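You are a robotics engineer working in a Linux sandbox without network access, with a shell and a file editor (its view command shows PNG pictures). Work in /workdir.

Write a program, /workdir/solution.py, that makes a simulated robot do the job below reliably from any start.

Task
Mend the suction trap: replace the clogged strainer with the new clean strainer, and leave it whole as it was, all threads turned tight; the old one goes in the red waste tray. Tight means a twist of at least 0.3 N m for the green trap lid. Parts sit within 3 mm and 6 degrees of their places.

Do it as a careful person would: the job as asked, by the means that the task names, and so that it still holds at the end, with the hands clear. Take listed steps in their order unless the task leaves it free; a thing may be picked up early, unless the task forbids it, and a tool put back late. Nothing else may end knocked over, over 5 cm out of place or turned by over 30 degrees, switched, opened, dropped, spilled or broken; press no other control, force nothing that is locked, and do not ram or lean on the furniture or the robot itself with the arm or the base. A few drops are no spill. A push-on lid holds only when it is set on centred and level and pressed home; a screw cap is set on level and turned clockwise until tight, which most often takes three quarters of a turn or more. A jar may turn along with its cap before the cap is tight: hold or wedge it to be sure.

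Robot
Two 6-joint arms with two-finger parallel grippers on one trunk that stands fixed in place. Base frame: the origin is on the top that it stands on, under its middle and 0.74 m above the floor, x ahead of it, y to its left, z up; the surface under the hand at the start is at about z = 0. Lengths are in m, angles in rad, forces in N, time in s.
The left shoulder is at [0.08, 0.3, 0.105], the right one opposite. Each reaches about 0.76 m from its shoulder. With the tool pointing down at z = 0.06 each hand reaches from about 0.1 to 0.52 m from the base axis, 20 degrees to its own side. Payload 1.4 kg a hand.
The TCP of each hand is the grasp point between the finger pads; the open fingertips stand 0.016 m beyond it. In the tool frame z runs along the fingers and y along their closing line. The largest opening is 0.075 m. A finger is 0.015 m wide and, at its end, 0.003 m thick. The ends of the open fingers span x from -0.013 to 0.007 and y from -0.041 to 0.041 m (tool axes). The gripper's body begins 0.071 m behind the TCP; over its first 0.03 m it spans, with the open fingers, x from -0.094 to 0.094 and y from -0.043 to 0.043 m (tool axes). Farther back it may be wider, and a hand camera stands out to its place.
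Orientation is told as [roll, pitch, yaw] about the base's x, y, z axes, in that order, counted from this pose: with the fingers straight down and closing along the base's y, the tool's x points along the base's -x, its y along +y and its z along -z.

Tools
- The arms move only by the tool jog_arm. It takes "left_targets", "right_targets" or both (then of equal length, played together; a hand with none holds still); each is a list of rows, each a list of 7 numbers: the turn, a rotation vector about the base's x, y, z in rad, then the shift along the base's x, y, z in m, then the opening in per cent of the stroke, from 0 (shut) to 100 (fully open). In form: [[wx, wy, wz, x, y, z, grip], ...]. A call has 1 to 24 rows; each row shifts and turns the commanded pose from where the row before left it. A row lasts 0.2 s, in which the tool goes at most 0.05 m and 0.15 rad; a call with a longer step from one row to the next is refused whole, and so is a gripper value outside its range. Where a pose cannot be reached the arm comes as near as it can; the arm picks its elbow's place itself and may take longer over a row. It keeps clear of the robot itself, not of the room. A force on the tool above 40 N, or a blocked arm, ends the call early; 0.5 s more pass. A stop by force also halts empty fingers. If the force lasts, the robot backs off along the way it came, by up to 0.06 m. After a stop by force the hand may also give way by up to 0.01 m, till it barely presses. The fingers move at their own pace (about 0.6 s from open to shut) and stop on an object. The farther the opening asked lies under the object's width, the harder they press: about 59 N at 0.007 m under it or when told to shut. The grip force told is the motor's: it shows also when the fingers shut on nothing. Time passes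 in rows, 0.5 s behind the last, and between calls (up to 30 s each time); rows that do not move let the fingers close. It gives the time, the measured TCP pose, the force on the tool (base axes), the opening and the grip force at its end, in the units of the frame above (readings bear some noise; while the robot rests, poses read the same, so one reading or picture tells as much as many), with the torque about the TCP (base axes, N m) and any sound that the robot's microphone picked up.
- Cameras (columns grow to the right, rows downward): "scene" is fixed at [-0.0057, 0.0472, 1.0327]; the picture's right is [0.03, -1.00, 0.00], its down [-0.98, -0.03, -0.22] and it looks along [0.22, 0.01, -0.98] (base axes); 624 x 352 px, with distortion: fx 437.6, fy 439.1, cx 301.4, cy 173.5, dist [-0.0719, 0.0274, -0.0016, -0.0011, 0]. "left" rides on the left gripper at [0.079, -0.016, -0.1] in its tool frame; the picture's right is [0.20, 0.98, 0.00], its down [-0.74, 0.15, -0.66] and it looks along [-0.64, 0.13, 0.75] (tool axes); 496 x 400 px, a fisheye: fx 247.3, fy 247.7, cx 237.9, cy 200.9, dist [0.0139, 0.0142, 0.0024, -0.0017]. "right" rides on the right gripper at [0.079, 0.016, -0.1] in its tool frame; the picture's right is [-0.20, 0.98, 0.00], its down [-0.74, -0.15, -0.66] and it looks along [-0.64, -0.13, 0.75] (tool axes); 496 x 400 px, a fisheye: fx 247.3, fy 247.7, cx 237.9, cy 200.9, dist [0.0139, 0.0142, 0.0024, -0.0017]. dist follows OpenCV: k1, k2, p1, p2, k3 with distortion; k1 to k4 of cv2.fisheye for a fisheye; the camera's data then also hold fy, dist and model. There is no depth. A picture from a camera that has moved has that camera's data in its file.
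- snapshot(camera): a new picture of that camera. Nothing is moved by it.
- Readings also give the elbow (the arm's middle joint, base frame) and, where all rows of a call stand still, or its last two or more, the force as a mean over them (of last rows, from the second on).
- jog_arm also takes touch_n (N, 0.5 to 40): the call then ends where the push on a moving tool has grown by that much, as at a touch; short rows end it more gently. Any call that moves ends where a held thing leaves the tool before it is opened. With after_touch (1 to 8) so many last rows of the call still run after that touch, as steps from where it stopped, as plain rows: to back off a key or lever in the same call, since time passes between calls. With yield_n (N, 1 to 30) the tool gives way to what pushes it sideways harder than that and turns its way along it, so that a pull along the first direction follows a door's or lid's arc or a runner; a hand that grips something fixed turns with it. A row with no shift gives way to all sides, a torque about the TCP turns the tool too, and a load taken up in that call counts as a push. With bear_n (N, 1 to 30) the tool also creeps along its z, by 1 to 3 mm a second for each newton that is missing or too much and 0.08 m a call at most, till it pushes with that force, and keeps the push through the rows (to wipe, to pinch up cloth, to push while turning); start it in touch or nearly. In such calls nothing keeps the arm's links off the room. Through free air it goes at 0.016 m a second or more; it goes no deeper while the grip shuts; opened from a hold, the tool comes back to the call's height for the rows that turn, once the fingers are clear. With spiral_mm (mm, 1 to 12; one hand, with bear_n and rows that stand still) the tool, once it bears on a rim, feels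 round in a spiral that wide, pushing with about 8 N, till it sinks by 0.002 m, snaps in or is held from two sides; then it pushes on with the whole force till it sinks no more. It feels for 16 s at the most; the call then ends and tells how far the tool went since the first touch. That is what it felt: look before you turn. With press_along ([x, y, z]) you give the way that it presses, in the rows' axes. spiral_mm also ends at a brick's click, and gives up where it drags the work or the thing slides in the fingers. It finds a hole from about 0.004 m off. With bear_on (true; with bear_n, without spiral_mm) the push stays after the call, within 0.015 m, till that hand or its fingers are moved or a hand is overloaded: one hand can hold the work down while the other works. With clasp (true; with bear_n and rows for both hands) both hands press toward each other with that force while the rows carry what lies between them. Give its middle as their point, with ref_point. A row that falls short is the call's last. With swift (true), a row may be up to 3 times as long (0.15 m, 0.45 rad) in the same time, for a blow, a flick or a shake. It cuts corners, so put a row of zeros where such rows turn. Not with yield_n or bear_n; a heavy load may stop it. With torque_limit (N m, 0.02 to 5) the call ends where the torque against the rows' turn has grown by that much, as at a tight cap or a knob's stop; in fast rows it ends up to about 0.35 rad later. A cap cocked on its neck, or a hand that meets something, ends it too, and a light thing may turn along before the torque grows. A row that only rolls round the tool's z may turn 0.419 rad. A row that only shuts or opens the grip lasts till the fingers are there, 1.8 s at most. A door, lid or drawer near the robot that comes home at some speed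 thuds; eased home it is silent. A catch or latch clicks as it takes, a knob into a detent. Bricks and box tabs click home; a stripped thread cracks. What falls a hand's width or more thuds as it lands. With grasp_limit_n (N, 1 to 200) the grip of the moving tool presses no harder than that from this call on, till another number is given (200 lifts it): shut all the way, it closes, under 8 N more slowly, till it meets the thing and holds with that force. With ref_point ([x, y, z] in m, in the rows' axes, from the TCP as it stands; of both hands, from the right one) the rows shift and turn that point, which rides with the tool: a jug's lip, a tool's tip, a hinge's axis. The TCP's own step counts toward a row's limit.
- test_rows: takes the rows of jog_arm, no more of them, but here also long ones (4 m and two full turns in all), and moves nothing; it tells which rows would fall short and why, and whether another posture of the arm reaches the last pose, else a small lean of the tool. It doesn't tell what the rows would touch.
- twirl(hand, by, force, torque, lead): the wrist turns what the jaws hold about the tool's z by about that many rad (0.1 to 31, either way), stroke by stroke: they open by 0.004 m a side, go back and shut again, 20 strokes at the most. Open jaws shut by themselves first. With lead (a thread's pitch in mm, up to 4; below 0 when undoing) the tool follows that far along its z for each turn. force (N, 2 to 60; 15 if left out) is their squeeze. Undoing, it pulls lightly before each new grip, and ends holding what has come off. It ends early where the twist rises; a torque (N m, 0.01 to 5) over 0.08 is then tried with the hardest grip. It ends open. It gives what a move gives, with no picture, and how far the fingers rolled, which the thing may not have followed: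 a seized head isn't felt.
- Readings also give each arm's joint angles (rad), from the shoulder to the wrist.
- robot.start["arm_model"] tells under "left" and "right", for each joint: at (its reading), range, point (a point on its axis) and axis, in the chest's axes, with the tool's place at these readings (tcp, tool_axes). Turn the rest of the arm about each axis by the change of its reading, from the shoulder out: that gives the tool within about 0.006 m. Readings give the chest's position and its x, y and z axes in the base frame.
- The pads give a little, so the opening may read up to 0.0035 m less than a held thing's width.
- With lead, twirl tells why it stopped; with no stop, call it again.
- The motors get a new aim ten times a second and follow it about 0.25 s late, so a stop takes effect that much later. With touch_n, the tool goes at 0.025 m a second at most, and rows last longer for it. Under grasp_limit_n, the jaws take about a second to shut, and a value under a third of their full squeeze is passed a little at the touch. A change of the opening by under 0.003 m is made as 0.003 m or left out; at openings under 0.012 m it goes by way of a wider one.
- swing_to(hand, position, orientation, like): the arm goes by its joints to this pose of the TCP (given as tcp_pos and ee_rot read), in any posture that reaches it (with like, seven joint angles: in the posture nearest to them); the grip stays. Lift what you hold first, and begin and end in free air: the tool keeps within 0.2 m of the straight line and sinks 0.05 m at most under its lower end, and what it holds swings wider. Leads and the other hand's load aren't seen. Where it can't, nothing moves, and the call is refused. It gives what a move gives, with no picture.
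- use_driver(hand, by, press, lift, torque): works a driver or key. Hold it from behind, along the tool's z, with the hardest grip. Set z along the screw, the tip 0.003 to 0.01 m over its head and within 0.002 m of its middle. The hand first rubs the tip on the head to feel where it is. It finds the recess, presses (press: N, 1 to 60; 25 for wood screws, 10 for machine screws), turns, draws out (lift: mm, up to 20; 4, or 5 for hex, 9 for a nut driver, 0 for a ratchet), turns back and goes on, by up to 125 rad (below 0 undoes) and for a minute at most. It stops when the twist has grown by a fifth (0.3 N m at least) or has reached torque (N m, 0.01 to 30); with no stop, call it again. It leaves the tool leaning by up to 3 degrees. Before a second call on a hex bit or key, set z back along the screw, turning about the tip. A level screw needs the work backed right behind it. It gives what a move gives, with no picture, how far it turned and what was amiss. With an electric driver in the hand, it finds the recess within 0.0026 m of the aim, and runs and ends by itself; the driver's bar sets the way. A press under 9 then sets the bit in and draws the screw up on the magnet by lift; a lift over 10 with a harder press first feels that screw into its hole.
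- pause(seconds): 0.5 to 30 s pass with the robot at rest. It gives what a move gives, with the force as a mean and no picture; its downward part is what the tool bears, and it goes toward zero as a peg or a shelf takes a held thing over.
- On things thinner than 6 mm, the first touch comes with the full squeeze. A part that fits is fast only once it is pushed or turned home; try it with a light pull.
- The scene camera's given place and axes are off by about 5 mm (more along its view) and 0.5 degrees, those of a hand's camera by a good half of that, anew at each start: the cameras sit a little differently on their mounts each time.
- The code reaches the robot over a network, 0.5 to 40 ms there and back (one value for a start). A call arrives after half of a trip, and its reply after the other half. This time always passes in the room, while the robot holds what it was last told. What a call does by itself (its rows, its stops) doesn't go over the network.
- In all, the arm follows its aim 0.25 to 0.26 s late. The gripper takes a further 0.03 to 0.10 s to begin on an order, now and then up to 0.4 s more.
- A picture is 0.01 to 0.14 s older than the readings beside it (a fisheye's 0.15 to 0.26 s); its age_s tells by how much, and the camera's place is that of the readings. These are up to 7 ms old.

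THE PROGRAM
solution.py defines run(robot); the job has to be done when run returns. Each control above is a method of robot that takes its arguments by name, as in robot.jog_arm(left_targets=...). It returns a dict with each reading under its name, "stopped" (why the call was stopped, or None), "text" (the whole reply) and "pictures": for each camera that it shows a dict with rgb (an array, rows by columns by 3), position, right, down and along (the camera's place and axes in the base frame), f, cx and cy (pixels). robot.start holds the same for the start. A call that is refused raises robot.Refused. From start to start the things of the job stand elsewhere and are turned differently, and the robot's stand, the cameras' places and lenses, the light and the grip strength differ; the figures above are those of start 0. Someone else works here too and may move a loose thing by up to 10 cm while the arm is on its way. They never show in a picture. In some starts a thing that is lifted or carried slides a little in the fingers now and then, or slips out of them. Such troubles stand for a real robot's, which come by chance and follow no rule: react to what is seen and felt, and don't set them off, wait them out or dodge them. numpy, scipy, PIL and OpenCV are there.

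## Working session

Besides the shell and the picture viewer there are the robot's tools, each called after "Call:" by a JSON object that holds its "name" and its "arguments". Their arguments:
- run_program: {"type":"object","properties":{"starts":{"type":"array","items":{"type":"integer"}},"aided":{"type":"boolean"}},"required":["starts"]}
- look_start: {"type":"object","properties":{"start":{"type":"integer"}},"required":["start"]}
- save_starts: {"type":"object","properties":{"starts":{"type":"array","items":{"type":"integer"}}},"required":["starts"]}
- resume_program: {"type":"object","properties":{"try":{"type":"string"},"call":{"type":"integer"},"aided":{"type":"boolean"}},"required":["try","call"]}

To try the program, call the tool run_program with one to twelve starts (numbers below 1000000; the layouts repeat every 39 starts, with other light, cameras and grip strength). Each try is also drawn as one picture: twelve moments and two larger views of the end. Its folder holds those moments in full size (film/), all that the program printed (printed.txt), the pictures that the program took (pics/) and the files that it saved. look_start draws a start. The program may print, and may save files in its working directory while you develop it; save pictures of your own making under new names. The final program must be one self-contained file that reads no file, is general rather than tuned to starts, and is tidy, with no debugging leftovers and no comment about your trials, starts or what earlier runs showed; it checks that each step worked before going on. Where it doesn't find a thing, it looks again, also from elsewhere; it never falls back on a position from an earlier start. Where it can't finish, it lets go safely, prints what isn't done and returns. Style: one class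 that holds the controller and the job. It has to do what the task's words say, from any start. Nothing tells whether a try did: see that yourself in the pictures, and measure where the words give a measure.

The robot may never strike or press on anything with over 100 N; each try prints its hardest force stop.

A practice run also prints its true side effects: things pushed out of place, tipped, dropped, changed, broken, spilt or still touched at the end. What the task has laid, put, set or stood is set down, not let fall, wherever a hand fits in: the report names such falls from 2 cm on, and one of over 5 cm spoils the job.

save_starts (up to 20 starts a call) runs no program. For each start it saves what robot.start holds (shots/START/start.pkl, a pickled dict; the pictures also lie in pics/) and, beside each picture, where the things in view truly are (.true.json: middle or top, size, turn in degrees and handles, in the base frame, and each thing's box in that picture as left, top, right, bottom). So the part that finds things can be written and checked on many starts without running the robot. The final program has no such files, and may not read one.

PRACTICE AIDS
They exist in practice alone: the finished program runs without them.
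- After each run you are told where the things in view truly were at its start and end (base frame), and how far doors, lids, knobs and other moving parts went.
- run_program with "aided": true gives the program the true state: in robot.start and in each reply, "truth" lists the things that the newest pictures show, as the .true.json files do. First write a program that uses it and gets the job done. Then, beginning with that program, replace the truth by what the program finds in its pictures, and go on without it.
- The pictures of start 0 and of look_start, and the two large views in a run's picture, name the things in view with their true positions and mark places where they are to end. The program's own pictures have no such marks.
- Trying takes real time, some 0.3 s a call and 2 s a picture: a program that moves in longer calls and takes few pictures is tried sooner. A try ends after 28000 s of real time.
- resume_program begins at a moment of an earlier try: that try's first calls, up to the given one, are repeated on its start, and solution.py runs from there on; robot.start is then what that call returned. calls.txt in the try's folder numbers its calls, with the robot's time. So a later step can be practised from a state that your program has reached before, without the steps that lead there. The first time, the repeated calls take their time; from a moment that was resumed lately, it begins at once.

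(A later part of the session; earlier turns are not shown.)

View /workdir/viz/scenes0.png

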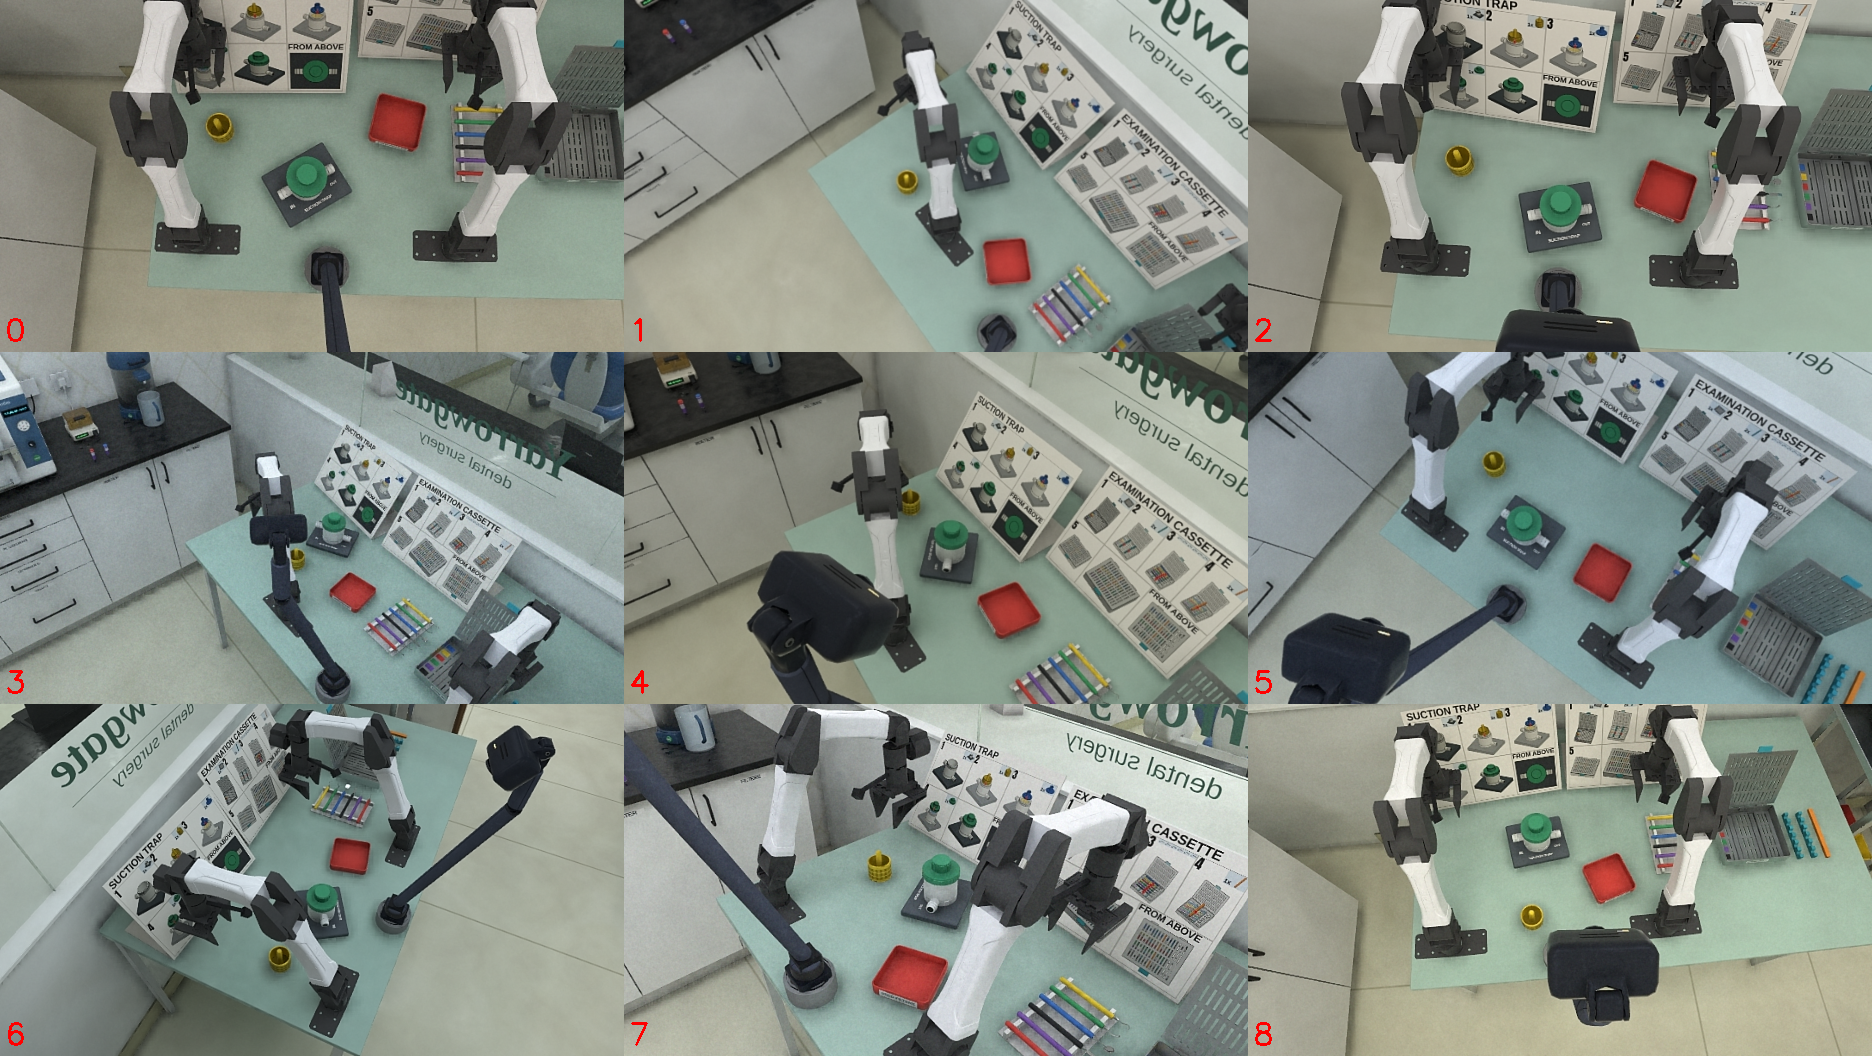

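View /workdir/viz/scenes1.png

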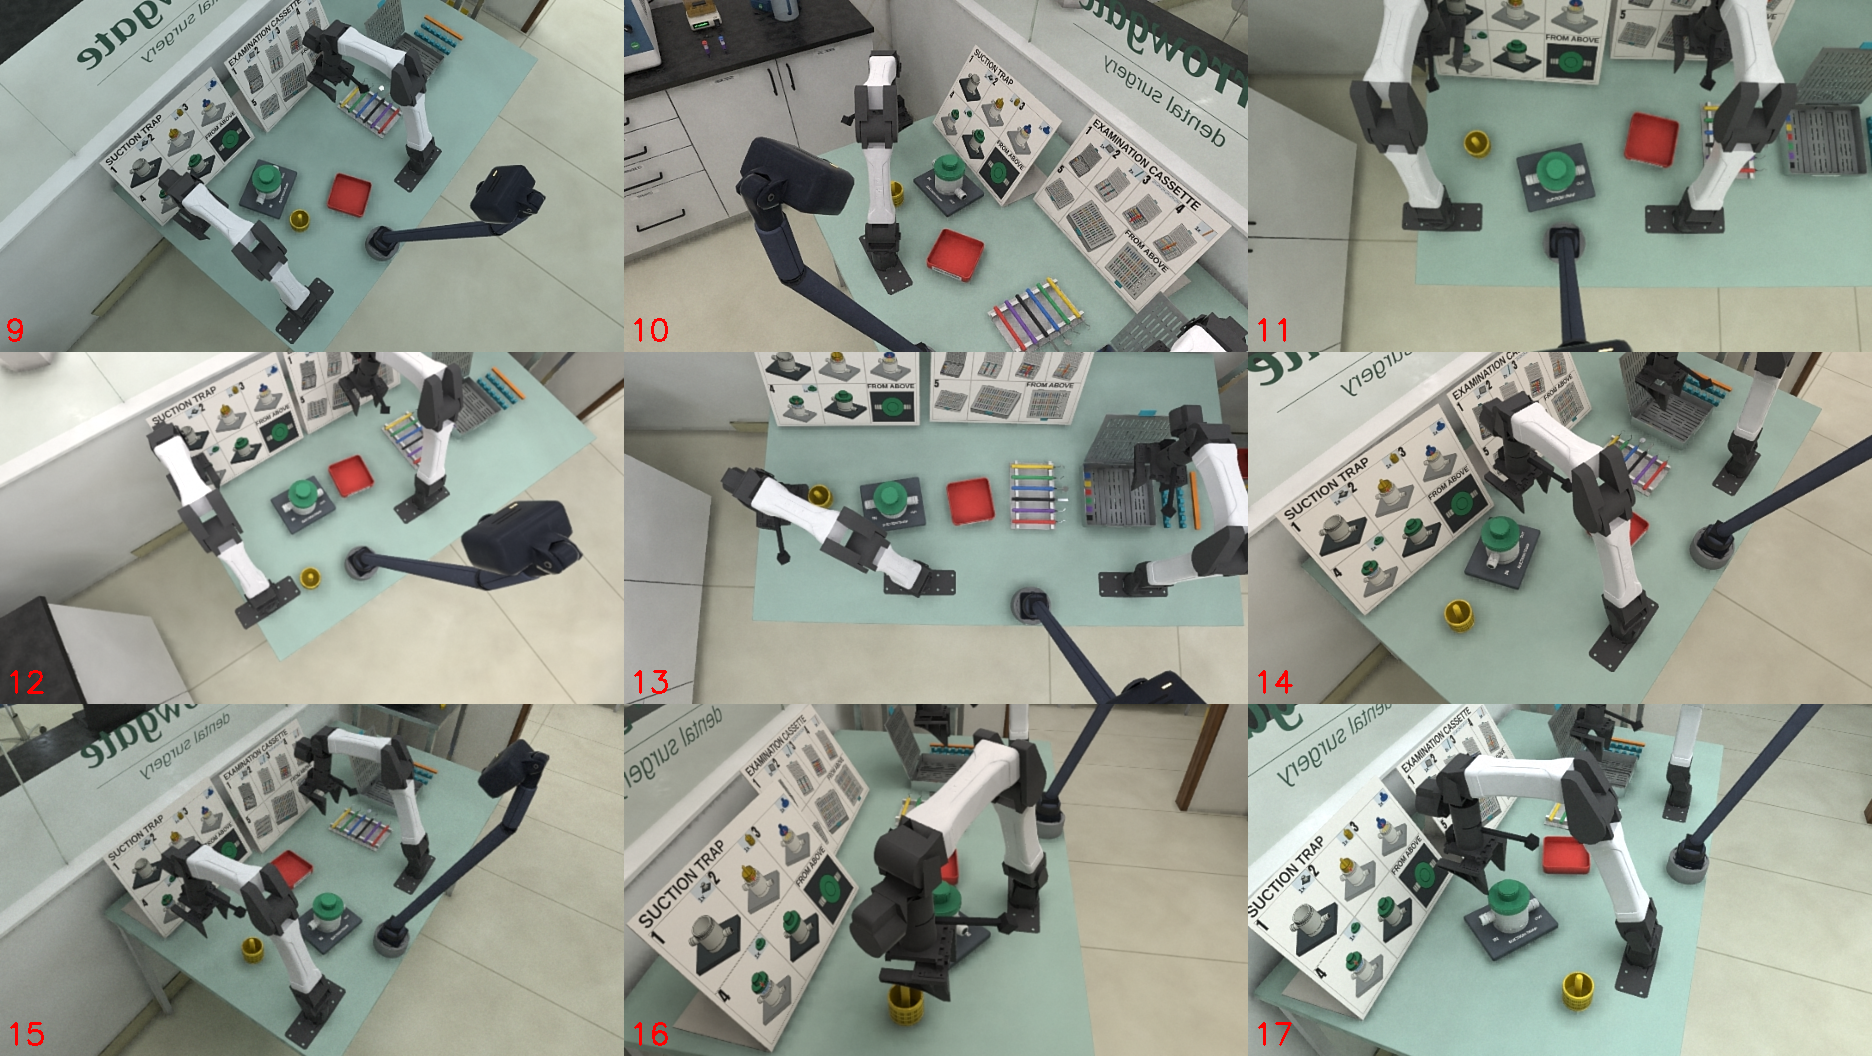

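View /workdir/viz/scenes2.png

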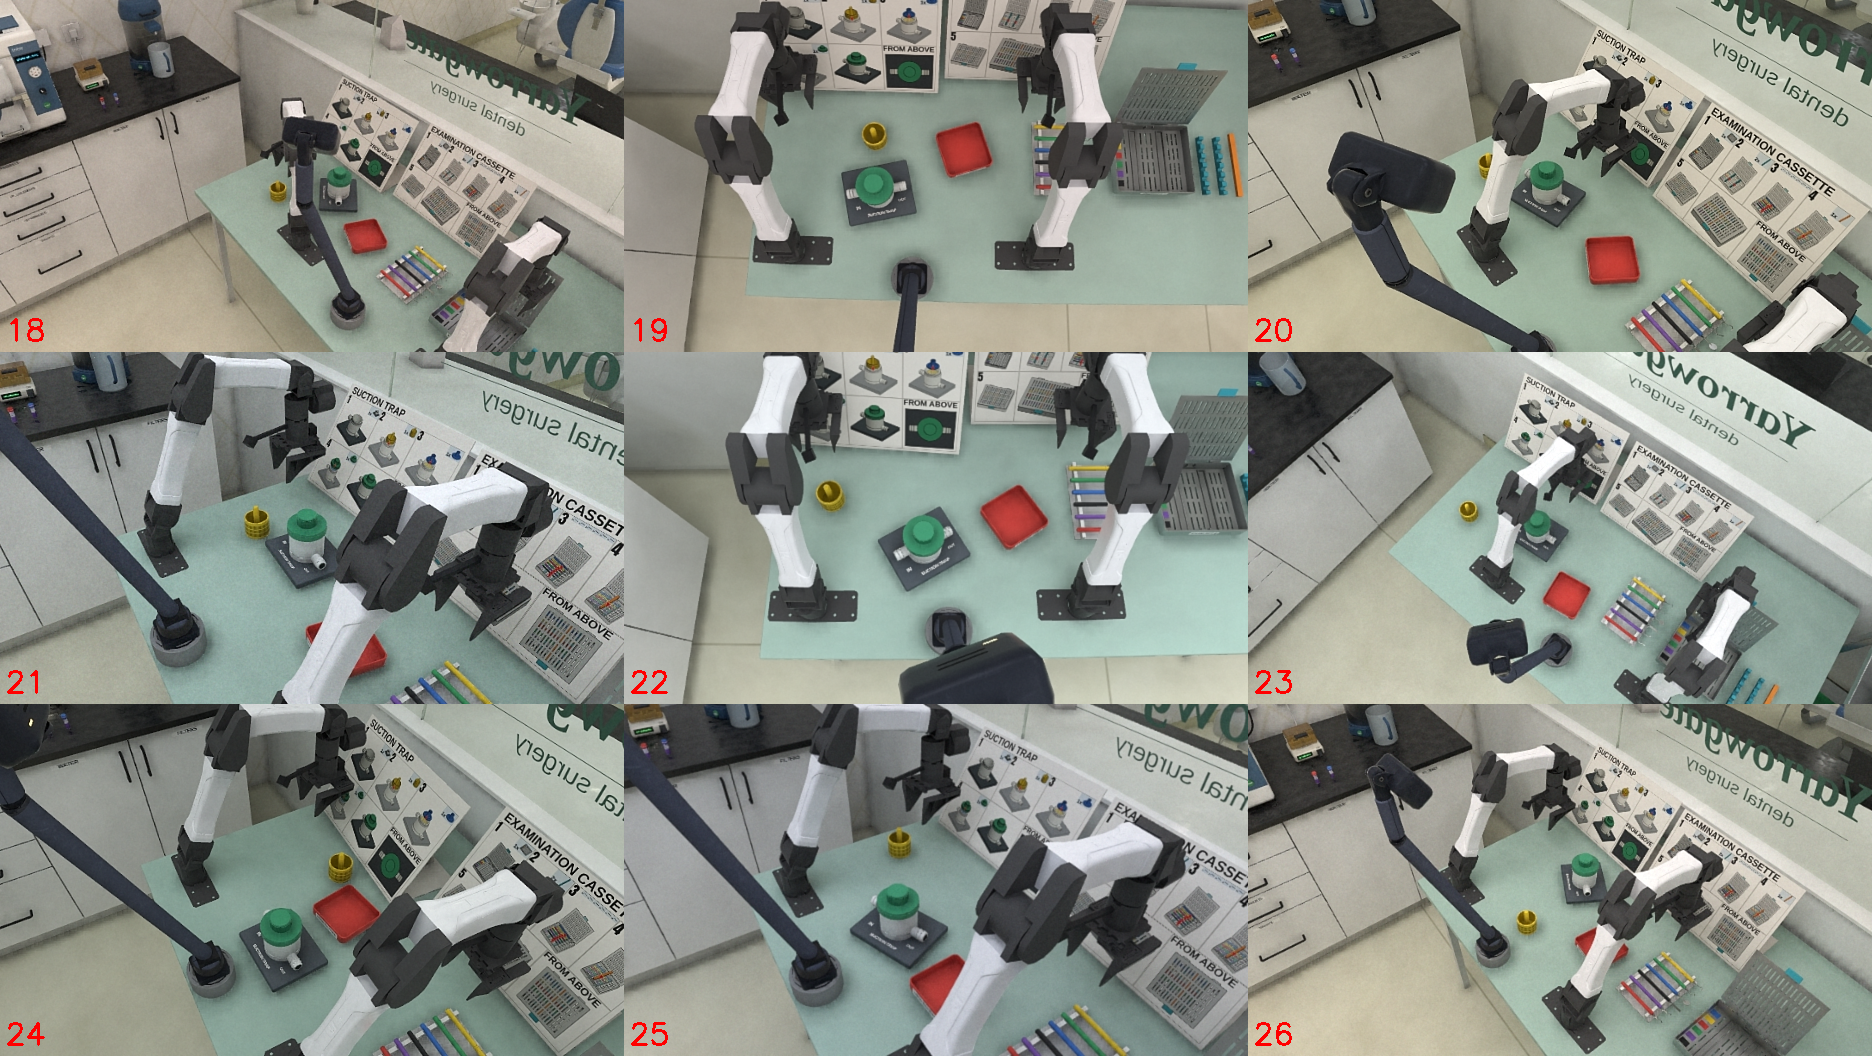

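View /workdir/viz/scenes3.png

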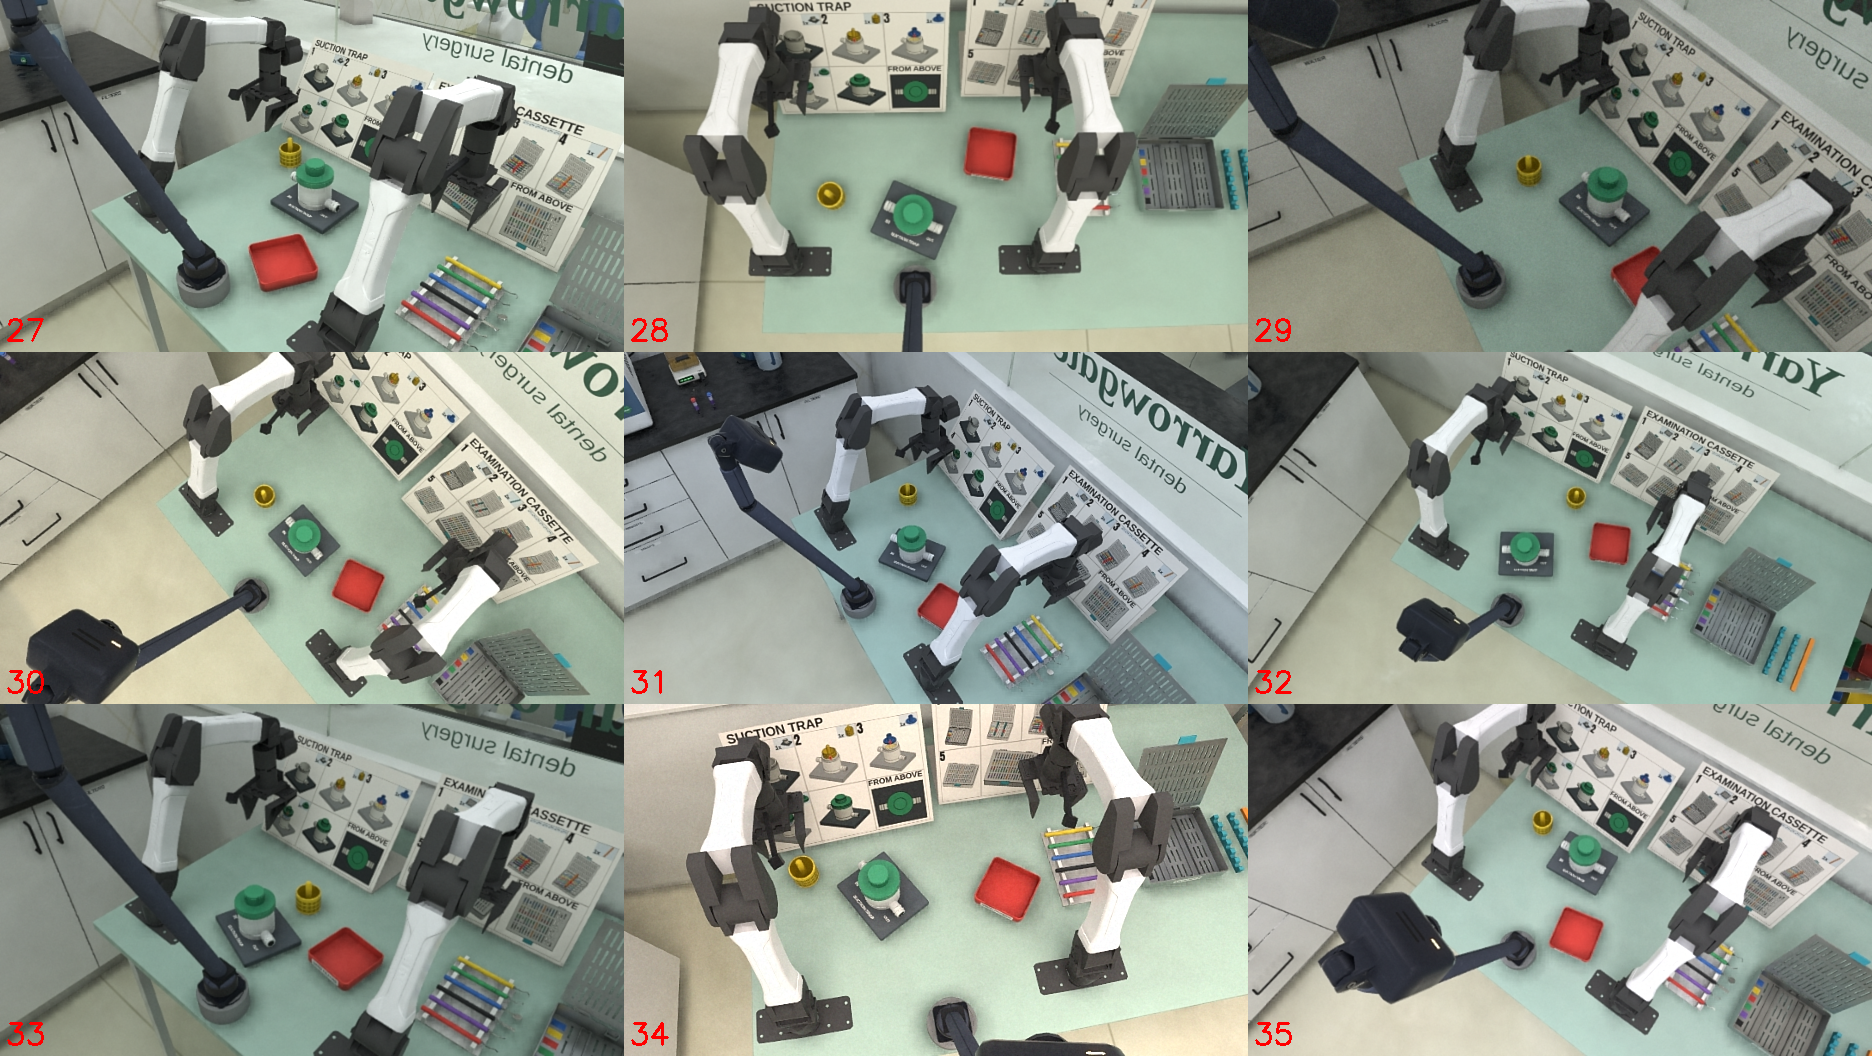

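```bash
cd /workdir; python3 -c "
import pickle,cv2,numpy as np
def g(s,c='scene'): return pickle.load(open(f'shots/{s}/start.pkl','rb'))['pictures'][c]['rgb'][...,::-1]
a=cv2.resize(g(16)[60:352,0:260],None,fx=3.5,fy=3.5,interpolation=cv2.INTER_CUBIC)
b=cv2.resize(g(14)[60:352,20:280],None,fx=3.5,fy=3.5,interpolation=cv2.INTER_CUBIC)
cv2.imwrite('viz/leaf.png',np.hstack([a,b]))
ims=[g(s,'left') for s in [0,2,5,11,14,17,19,22,28,33,35,38]]
cv2.imwrite('viz/lefts.png',np.vstack([np.hstack(ims[i:i+4]) for i in (0,4,8)]))
"
```

```text
(no output)
```

View /workdir/viz/leaf.png

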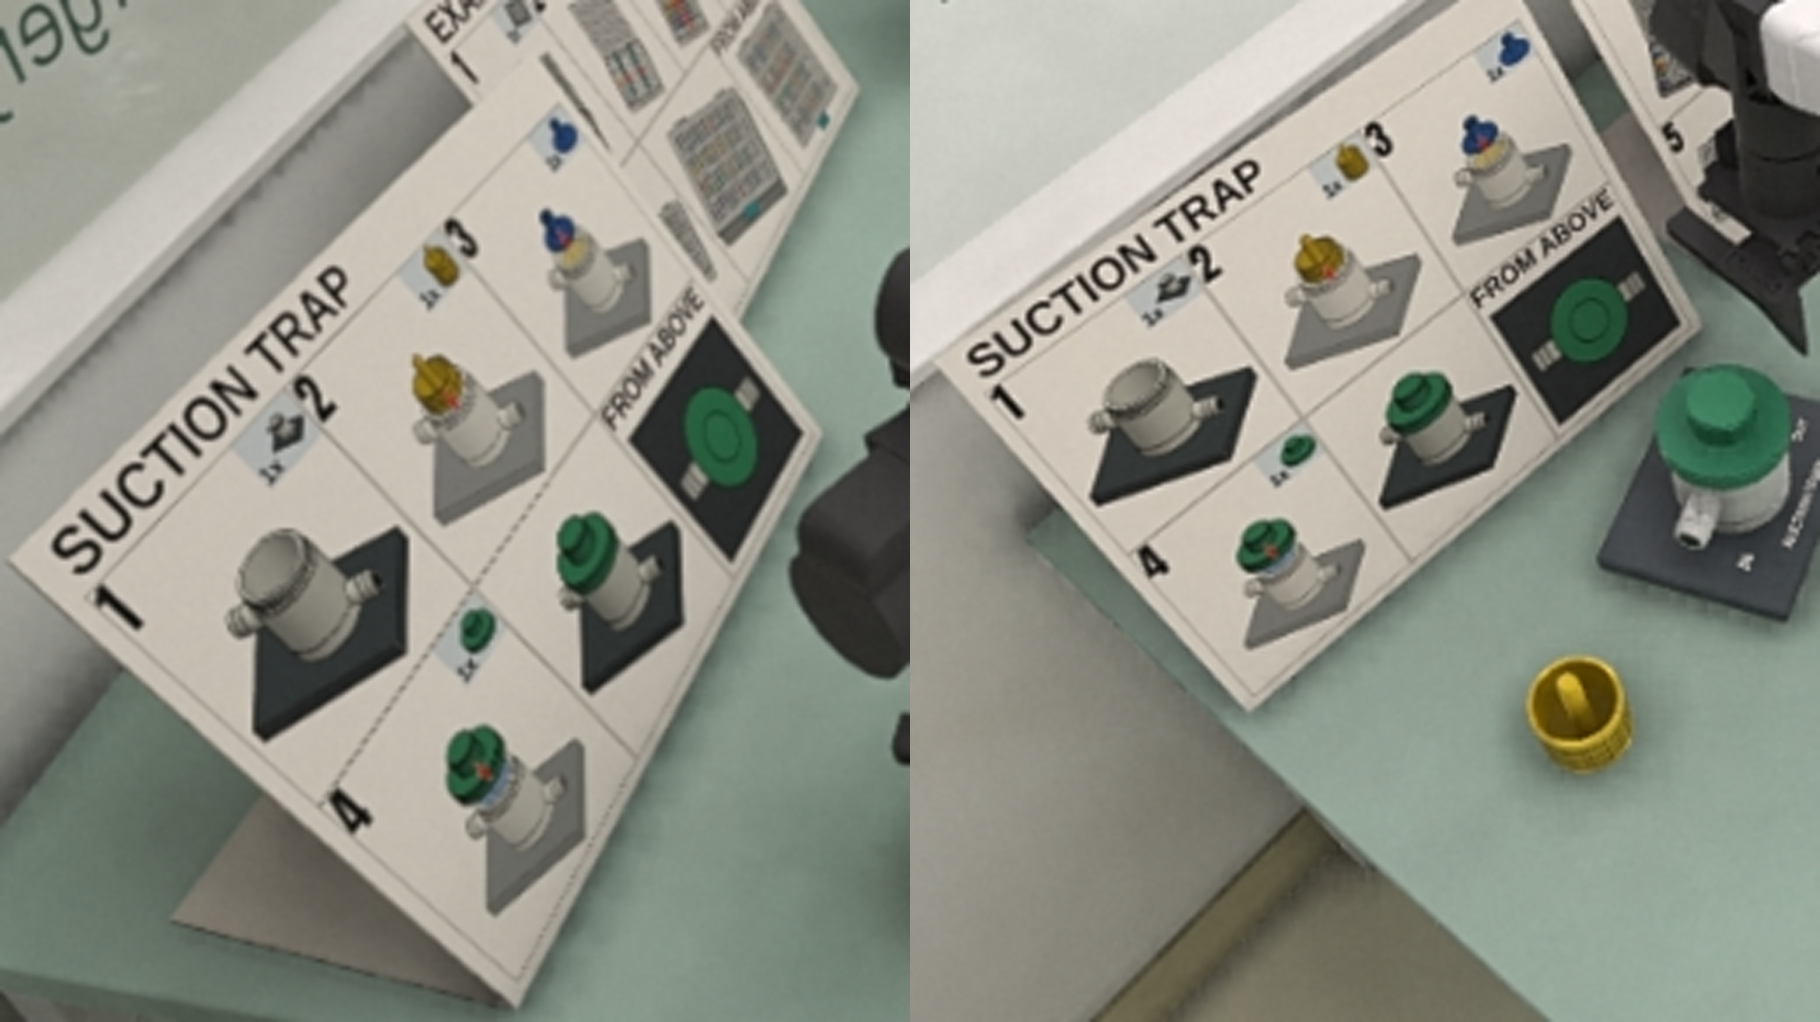

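View /workdir/viz/lefts.png

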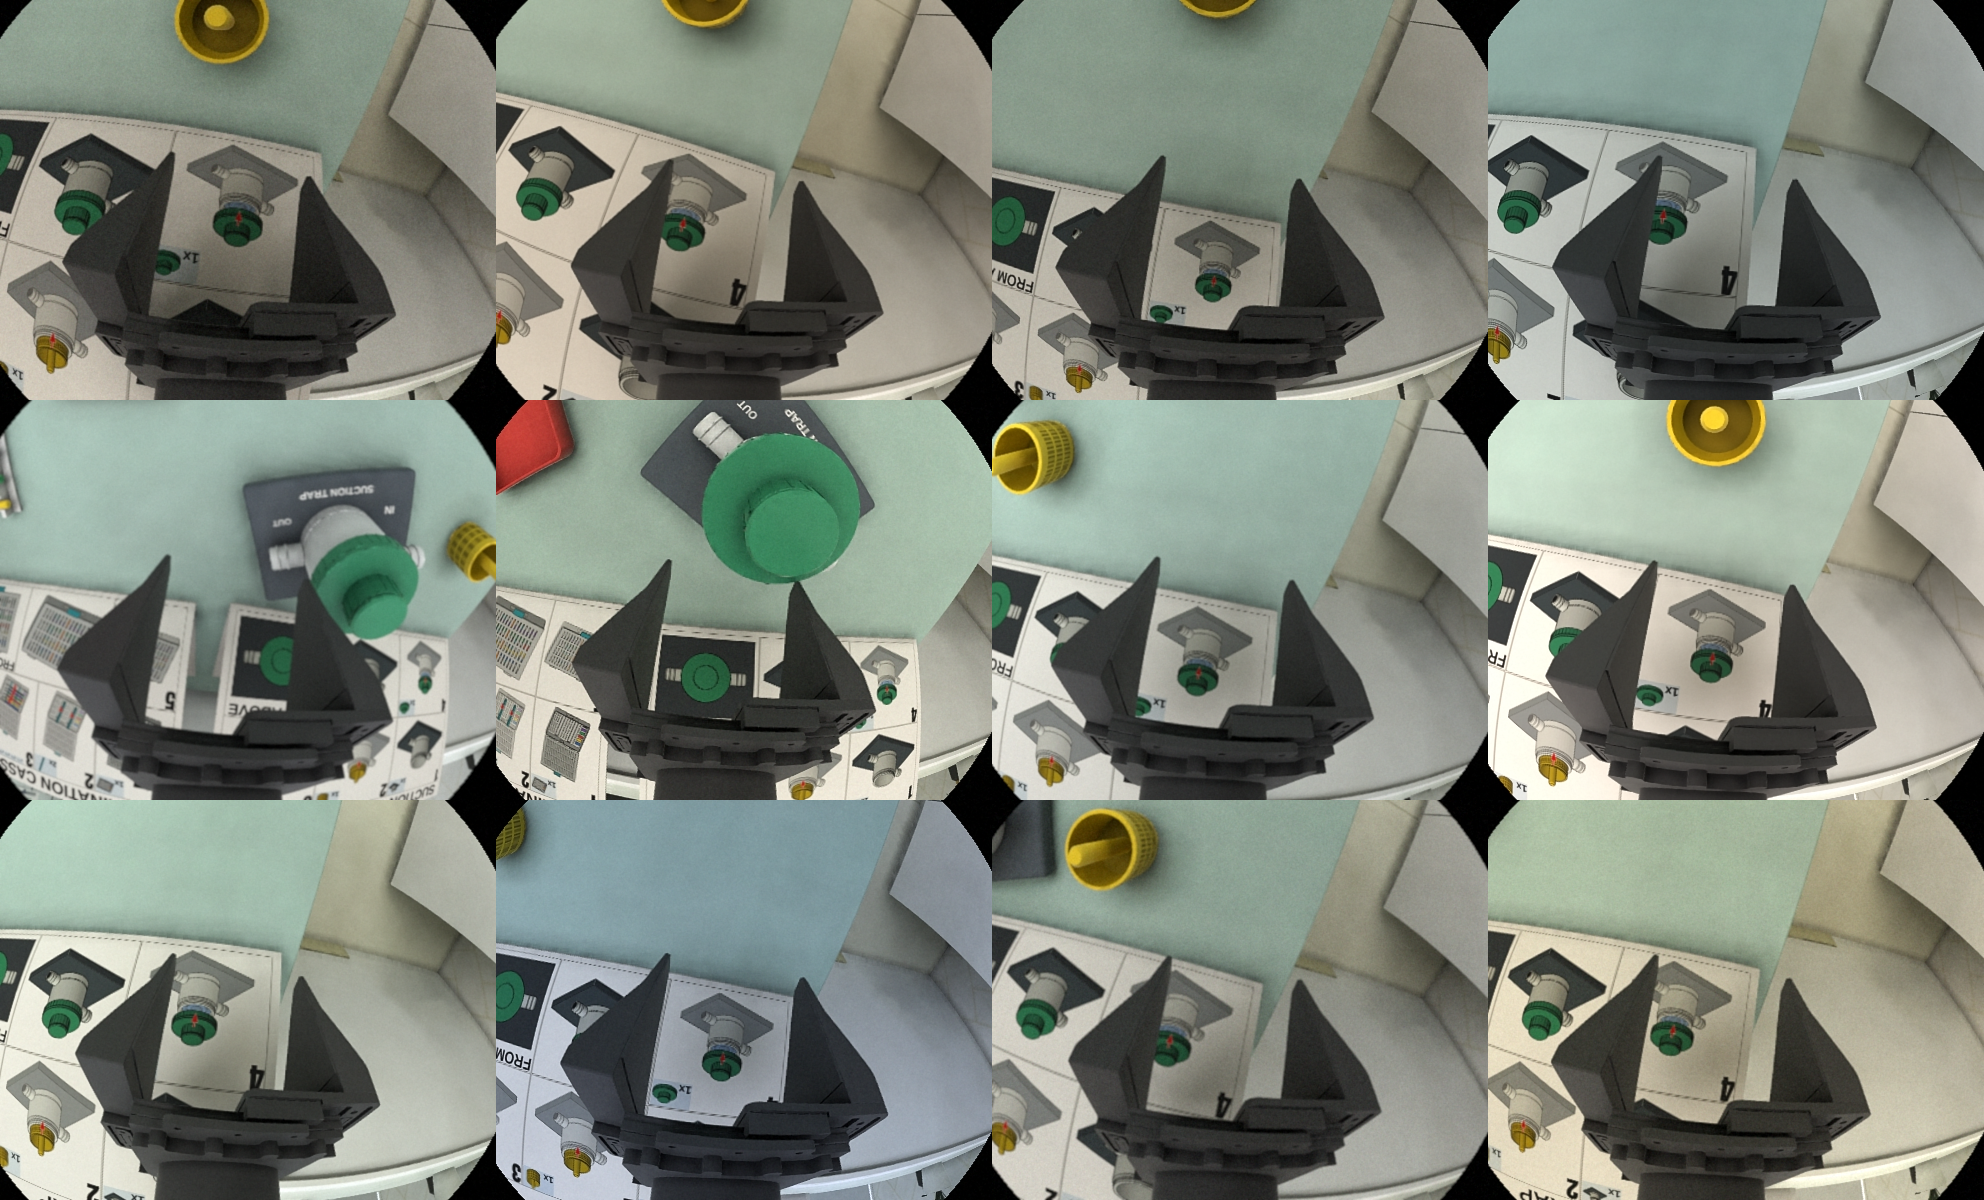

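```bash
cd /workdir; cat > kin.py <<'E'
import numpy as np, pickle
from scipy.spatial.transform import Rotation as Rot
from scipy.optimize import least_squares
R0=np.diag([-1.,1,-1])
def fk(m,q,chest=(0,0,0.105)):
    R=np.eye(3); t=np.zeros(3)
    for a,p,q0,qi in zip(m['axis'],m['point'],m['at'],q):
        a=np.array(a);p=np.array(p)
        if np.linalg.norm(a)<.5: continue
        r=Rot.from_rotvec(a/np.linalg.norm(a)*(qi-q0)).as_matrix()
        t=t+R@(p-r@p); R=R@r
    return R@np.array(m['tcp'])+t+chest, R@np.array(m['tool_axes']).T
if __name__=='__main__':
    st=pickle.load(open('shots/0/start.pkl','rb'))
    m=st['arm_model']['left']
    for lean in [0,3,5,10,15,20,30]:
        out=[]
        for q2 in np.arange(-0.7,1.3,0.001):
            q5=1.53589; q4=np.pi-np.radians(lean)-q2-q5
            p,R=fk(m,[0,q2,0,q4,q5,np.pi/2,0])
            out.append((p[0]-0.06,p[2]))
        out=np.array(out)
        print(lean, R[:,2].round(3), ' '.join(f'{r:.2f}:{np.interp(r,out[:,0],out[:,1]):.3f}' for r in [0.1,.15,.2,.25,.3,.33,.36,.38,.4,.42,.44]))
    import json
    for s in range(39):
        th={t['name']:t for t in json.load(open(f'shots/{s}/pics/000_scene.true.json'))['things'] if 'centre' in t}
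        o=''
        for n in ['suction trap','clean strainer','red waste tray']:
            if n in th:
                c=np.array(th[n]['centre'][:2])
                o+=f" {n[:5]} L{np.linalg.norm(c-[.06,.3]):.3f} R{np.linalg.norm(c-[.06,-.3]):.3f} |"
        print(s,o)
E
python3 kin.py
```

```text
0 [ 0.  0. -1.] 0.10:0.150 0.15:0.170 0.20:0.179 0.25:0.179 0.30:0.169 0.33:0.157 0.36:0.142 0.38:0.128 0.40:0.112 0.42:0.092 0.44:0.066
3 [ 0.052  0.    -0.999] 0.10:0.155 0.15:0.178 0.20:0.189 0.25:0.190 0.30:0.182 0.33:0.172 0.36:0.158 0.38:0.146 0.40:0.131 0.42:0.113 0.44:0.090
5 [ 0.087  0.    -0.996] 0.10:0.159 0.15:0.183 0.20:0.196 0.25:0.198 0.30:0.191 0.33:0.182 0.36:0.169 0.38:0.158 0.40:0.144 0.42:0.126 0.44:0.105
10 [ 0.174  0.    -0.985] 0.10:0.170 0.15:0.197 0.20:0.213 0.25:0.218 0.30:0.214 0.33:0.207 0.36:0.195 0.38:0.186 0.40:0.173 0.42:0.158 0.44:0.140
15 [ 0.259  0.    -0.966] 0.10:0.181 0.15:0.213 0.20:0.231 0.25:0.239 0.30:0.237 0.33:0.231 0.36:0.221 0.38:0.213 0.40:0.202 0.42:0.189 0.44:0.173
20 [ 0.342  0.    -0.94 ] 0.10:0.199 0.15:0.229 0.20:0.250 0.25:0.260 0.30:0.260 0.33:0.255 0.36:0.247 0.38:0.239 0.40:0.230 0.42:0.218 0.44:0.203
30 [ 0.5    0.    -0.866] 0.10:0.245 0.15:0.267 0.20:0.291 0.25:0.304 0.30:0.307 0.33:0.304 0.36:0.298 0.38:0.291 0.40:0.283 0.42:0.273 0.44:0.260
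0  sucti L0.284 R0.375 | clean L0.264 R0.619 | red w L0.549 R0.322 |
1  sucti L0.248 R0.741 | clean L0.180 R0.780 |
2  sucti L0.316 R0.324 | clean L0.236 R0.591 | red w L0.570 R0.192 |
3  sucti L0.378 R0.837 | clean L0.218 R0.769 | red w L0.233 R0.566 |
4  sucti L0.276 R0.764 | clean L0.421 R0.972 |
5  sucti L0.257 R0.396 | clean L0.230 R0.605 | red w L0.479 R0.211 |
6  sucti L0.267 R0.399 | clean L0.185 R0.595 | red w L0.484 R0.197 |
7  sucti L0.406 R0.464 | clean L0.270 R0.583 | red w L0.420 R0.220 |
8  sucti L0.386 R0.444 | clean L0.234 R0.374 | red w L0.479 R0.206 |
9  sucti L0.395 R0.506 | clean L0.265 R0.444 | red w L0.381 R0.262 |
10  sucti L0.301 R0.780 | clean L0.204 R0.781 | red w L0.186 R0.543 |
11  sucti L0.296 R0.336 | clean L0.196 R0.543 | red w L0.554 R0.212 |
12  sucti L0.328 R0.398 | clean L0.144 R0.457 | red w L0.489 R0.251 |
13  sucti L0.227 R0.712 | clean L0.362 R0.910 |
14  sucti L0.345 R0.710 | clean L0.372 R0.868 | red w L0.264 R0.422 |
15  sucti L0.279 R0.375 | clean L0.248 R0.609 | red w L0.494 R0.422 |
16  sucti L0.219 R0.752 | clean L0.384 R0.947 | red w L0.230 R0.568 |
17  sucti L0.295 R0.682 | clean L0.175 R0.751 | red w L0.342 R0.437 |
18  sucti L0.268 R0.741 | clean L0.241 R0.834 | red w L0.217 R0.517 |
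19  sucti L0.255 R0.419 | clean L0.348 R0.500 | red w L0.497 R0.319 |
20  sucti L0.232 R0.688 | clean L0.268 R0.836 | red w L0.316 R0.454 |
21  sucti L0.353 R0.477 | clean L0.238 R0.581 | red w L0.515 R0.236 |
22  sucti L0.280 R0.376 | clean L0.257 R0.628 | red w L0.504 R0.248 |
23  sucti L0.211 R0.632 | clean L0.259 R0.839 | red w L0.239 R0.396 |
24  sucti L0.328 R0.307 | clean L0.381 R0.543 | red w L0.408 R0.413 |
25  sucti L0.296 R0.372 | clean L0.291 R0.669 | red w L0.475 R0.214 |
26  sucti L0.413 R0.482 | clean L0.291 R0.328 | red w L0.521 R0.238 |
27  sucti L0.394 R0.430 | clean L0.391 R0.638 | red w L0.377 R0.250 |
28  sucti L0.313 R0.318 | clean L0.184 R0.523 | red w L0.552 R0.282 |
29  sucti L0.376 R0.436 | clean L0.186 R0.538 | red w L0.527 R0.278 |
30  sucti L0.318 R0.362 | clean L0.184 R0.521 | red w L0.514 R0.226 |
31  sucti L0.288 R0.392 | clean L0.267 R0.627 | red w L0.473 R0.201 |
32  sucti L0.284 R0.363 | clean L0.467 R0.464 | red w L0.546 R0.309 |
33  sucti L0.246 R0.402 | clean L0.359 R0.439 | red w L0.455 R0.255 |
34  sucti L0.316 R0.471 | clean L0.328 R0.661 | red w L0.527 R0.240 |
35  sucti L0.387 R0.404 | clean L0.311 R0.558 | red w L0.406 R0.213 |
36  sucti L0.222 R0.444 | clean L0.203 R0.635 | red w L0.449 R0.232 |
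37  sucti L0.406 R0.473 | clean L0.235 R0.574 | red w L0.423 R0.220 |
38  sucti L0.348 R0.357 | clean L0.154 R0.509 | red w L0.510 R0.169 |
```

```bash
cd /workdir; cat > exlib.py <<'E'
import numpy as np, pickle
from scipy.spatial.transform import Rotation as Rot
R0=np.diag([-1.,1,-1])
def rz(a): return Rot.from_rotvec([0,0,a]).as_matrix()
def ry(a): return Rot.from_rotvec([0,a,0]).as_matrix()
def ori(yaw,lean=0): return rz(yaw)@ry(-lean)@R0
class X:
    def __init__(s,robot):
        s.r=robot; s.last=robot.start; s.log=[]; s.grip={h:100*min(1,robot.start[h+'_width']/.075) for h in ('left','right')}
    def pose(s,h): return np.array(s.last[h+'_tcp_pos']), Rot.from_euler('xyz',s.last[h+'_ee_rot']).as_matrix()@R0
    def call(s,name,h='left',verbose=False,**k):
        o=getattr(s.r,name)(**k)
        if h+'_tcp_pos' in o:
            s.last=o
            print(name,'t',o['clock'],'p',o[h+'_tcp_pos'],'r',o[h+'_ee_rot'],'F',o[h+'_wrist_force'],'M',o[h+'_moment'],'w',o[h+'_width'],o[h+'_grasp_force'],'stop',o['stopped'], list(o.get('pictures',{})))
        ex=[l for l in o['text'].split('\n') if not l.startswith(('left_','right_','chest','clock'))]
        if ex or verbose: print('    TEXT',o['text'] if verbose else ex)
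        s.log.append((name,k,o)); return o
    def rel(s,h,dp=(0,0,0),dw=(0,0,0),n=None,grip=None,**k):
        dp=np.array(dp,float);dw=np.array(dw,float)
        if grip is not None: s.grip[h]=grip
        n=n or int(max(1,np.ceil(np.linalg.norm(dp)/.03),np.ceil(np.linalg.norm(dw)/.12)))
        return s.call('jog_arm',h,**{h+'_targets':[[*(dw/n),*(dp/n),s.grip[h]]]*n},**k)
    def go(s,h,p,R=None,**k):
        p0,Rr=s.pose(h)
        dw=Rot.from_matrix(R@Rr.T).as_rotvec() if R is not None else np.zeros(3)
        return s.rel(h,np.array(p)-p0,dw,**k)
    def snap(s,c):
        o=s.r.snapshot(camera=c); s.log.append(('snap',c,o)); print('snap',c,len(s.log)-1); return o
    def save(s): pickle.dump(s.log,open('log.pkl','wb'))
def thing(o,n):
    T=o['truth']
    if isinstance(T,dict): T=T.get('things',T)
    return [t for t in T if t['name']==n and 'centre' in t][0]
E
cat > mk.sh <<'E'
#!/bin/bash
cat exlib.py $1 > solution.py
E
chmod +x mk.sh
cat > e1.py <<'E'
def run(robot):
    x=X(robot); h='left'
    print(type(robot.start['truth']), str(robot.start['truth'])[:300])
    c=np.array(thing(robot.start,'green trap lid')['centre'])
    yaw=np.arctan2(c[1]-.3,c[0]-.06)
    x.rel(h,(-0.06,0,.05),verbose=True)
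    x.rel(h,(0,0,0),n=2)
    x.rel(h,(0,0,0),n=2)
    x.go(h,[c[0],c[1],.17],ori(yaw))
    o=x.snap('left'); print(o['text'], o.keys())
    for i in range(3): x.go(h,[c[0],c[1],.17],ori(yaw))
    x.snap('left'); x.snap('scene')
    x.go(h,[c[0],c[1],.125],ori(yaw))
    x.snap('left'); x.snap('scene')
    x.rel(h,grip=0,grasp_limit_n=20)
    x.snap('left')
    x.call('twirl',hand=h,by=-12,force=30,lead=-3,verbose=True)
    x.snap('left'); x.snap('scene')
    x.save()
E
./mk.sh e1.py
```

```text
(no output)
```

Call:
{"name": "run_program", "arguments": {"starts": [0], "aided": true}}

```text
start 0: the program ran to its end; ended at 86 s after 18 calls; force stops 0; side effects: none; picture: runs/004_start0/film.png
truly, at the start (base frame, m): suction trap middle [0.194, 0.05, 0.049], turned -58.0 degrees; clean strainer middle [0.321, 0.261, 0.04], turned 38.0 degrees; green trap lid middle [0.194, 0.05, 0.107], turned -58.0 degrees; red waste tray top [0.352, -0.165, 0.004], turned -103.0 degrees; yellow probe middle [0.391, -0.382, 0.019], turned -90.0 degrees; green plugger middle [0.359, -0.382, 0.019], turned -90.0 degrees; blue mirror middle [0.327, -0.387, 0.019], turned -90.0 degrees; instrument rest middle [0.31, -0.368, 0.01], turned -90.0 degrees; black spatula middle [0.295, -0.386, 0.019], turned -90.0 degrees; leaflet middle [0.519, 0.173, 0.133], turned -88.0 degrees; red waste tray middle [0.352, -0.165, 0.014], turned -103.0 degrees; purple burnisher middle [0.263, -0.382, 0.019], turned -90.0 degrees; red scaler middle [0.231, -0.382, 0.019], turned -90.0 degrees; leaflet middle [0.624, -0.28, 0.133], turned -90.0 degrees; large cassette lid middle [0.437, -0.61, 0.125], turned to 112.0 degrees (shut 0.0, open 112.0); large steel cassette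 middle [0.31, -0.61, 0.018], turned -90.0 degrees
truly, at the end (base frame, m): suction trap middle [0.194, 0.05, 0.049], turned -58.0 degrees; clean strainer middle [0.321, 0.261, 0.04], turned 38.0 degrees; green trap lid middle [0.194, 0.05, 0.108], turned 43.0 degrees; red waste tray top [0.352, -0.165, 0.004], turned -103.0 degrees; yellow probe middle [0.391, -0.382, 0.019], turned -90.0 degrees; green plugger middle [0.359, -0.382, 0.019], turned -90.0 degrees; blue mirror middle [0.327, -0.387, 0.019], turned -90.0 degrees; instrument rest middle [0.31, -0.368, 0.01], turned -90.0 degrees; black spatula middle [0.295, -0.386, 0.019], turned -90.0 degrees; red waste tray middle [0.352, -0.165, 0.014], turned -103.0 degrees; purple burnisher middle [0.263, -0.382, 0.019], turned -90.0 degrees; red scaler middle [0.231, -0.382, 0.019], turned -90.0 degrees; leaflet middle [0.624, -0.28, 0.133], turned -90.0 degrees; large cassette lid middle [0.437, -0.61, 0.125], turned to 112.0 degrees (shut 0.0, open 112.0); leaflet middle [0.519, 0.173, 0.133], turned -88.0 degrees; large steel cassette middle [0.31, -0.61, 0.018], turned -90.0 degrees
truly, parts that move: large cassette lid turns from 0 (shut) to 112 (open) degrees: 112 at the start, 112 to 112 on the way, 112 at the end
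 [4.8, 0.4, 2.4] M [-0.02, -0.02, 0.05] w 0.075 0.1 stop None []
    TEXT ["left joints allow a turn about the tool's z of: [2.094, -2.094]"]
jog_arm t 5.5 p [0.187, 0.0502, 0.1699] r [-0.014, -0.007, -1.063] F [-2.9, 3.7, -2.1] M [-0.03, 0.01, 0.02] w 0.075 0.1 stop None []
    TEXT ["left joints allow a turn about the tool's z of: [2.094, -2.094]"]
snap left 4
taken dict_keys(['stopped', 'text', 'taken', 'truth', 'pictures'])
jog_arm t 6.2 p [0.1905, 0.0497, 0.1694] r [0.001, 0.0, -1.082] F [-3.1, 5.1, -3.3] M [-0.06, 0.03, 0.05] w 0.075 0.0 stop None []
    TEXT ["left joints allow a turn about the tool's z of: [0.0, 0.0]"]
jog_arm t 6.9 p [0.1941, 0.0494, 0.1697] r [0.003, 0.0, -1.089] F [-3.4, 5.4, -3.8] M [-0.09, 0.04, 0.06] w 0.075 0.2 stop None []
    TEXT ["left joints allow a turn about the tool's z of: [0.0, 0.0]"]
jog_arm t 7.7 p [0.1959, 0.0507, 0.1697] r [0.003, 0.0, -1.082] F [-2.6, 3.2, -2.8] M [-0.05, 0.0, -0.01] w 0.075 0.0 stop None []
    TEXT ["left joints allow a turn about the tool's z of: [0.0, 0.0]"]
snap left 8
snap scene 9
jog_arm t 8.6 p [0.1936, 0.0536, 0.1333] r [0.004, 0.033, -1.082] F [0.6, -1.5, 1.6] M [0.06, 0.07, -0.01] w 0.075 0.1 stop None []
    TEXT ["left joints allow a turn about the tool's z of: [2.094, -2.094]"]
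snap left 11
snap scene 12
jog_arm t 11.6 p [0.1896, 0.0459, 0.13] r [-0.033, 0.012, -1.077] F [-0.9, -1.6, 2.5] M [-0.09, 0.05, -0.07] w 0.0437 15.8 stop None []
    TEXT ["left joints allow a turn about the tool's z of: [2.094, -2.094]"]
snap left 14
twirl t 86.1 p [0.1865, 0.0455, 0.1281] r [0.036, 0.006, 1.082] F [0.1, 0.5, 0.0] M [0.05, 0.09, -0.05] w 0.0749 0.1 stop None []
    TEXT clock: 86.1
left_tcp_pos: [0.1865, 0.0455, 0.1281]
left_ee_rot: [0.036, 0.006, 1.082]
left_wrist_force: [0.1, 0.5, 0.0]
left_mean force: [-0.66, 0.55, 0.39]
left_moment: [0.05, 0.09, -0.05]
left_width: 0.0749
left_grasp_force: 0.1
left_joint angles: [0.958, -0.016, 0.0, 1.831, 1.356, 1.55, 2.04]
left_elbow: [0.0691, 0.2869, 0.3691]
right_tcp_pos: [0.3982, -0.2941, 0.1239]
right_ee_rot: [0.01, 0.012, -0.002]
right_wrist_force: [-0.6, 0.9, 0.3]
right_mean force: [-0.23, 0.02, -0.07]
right_moment: [0.01, 0.0, 0.0]
right_width: 0.075
right_grasp_force: 0.0
right_joint angles: [0.01, 0.445, 0.0, 1.286, 1.424, 1.559, 0.012]
right_elbow: [0.1939, -0.2993, 0.3429]
chest position: [-0.0002, -0.0001, 0.1048]
chest axes: [[1.0, 0.0, 0.0], [0.0, 1.0, 0.0], [0.0, 0.0, 1.0]]
fingers rolled: -1.885
strokes: 5
snap left 16
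snap scene 17
```

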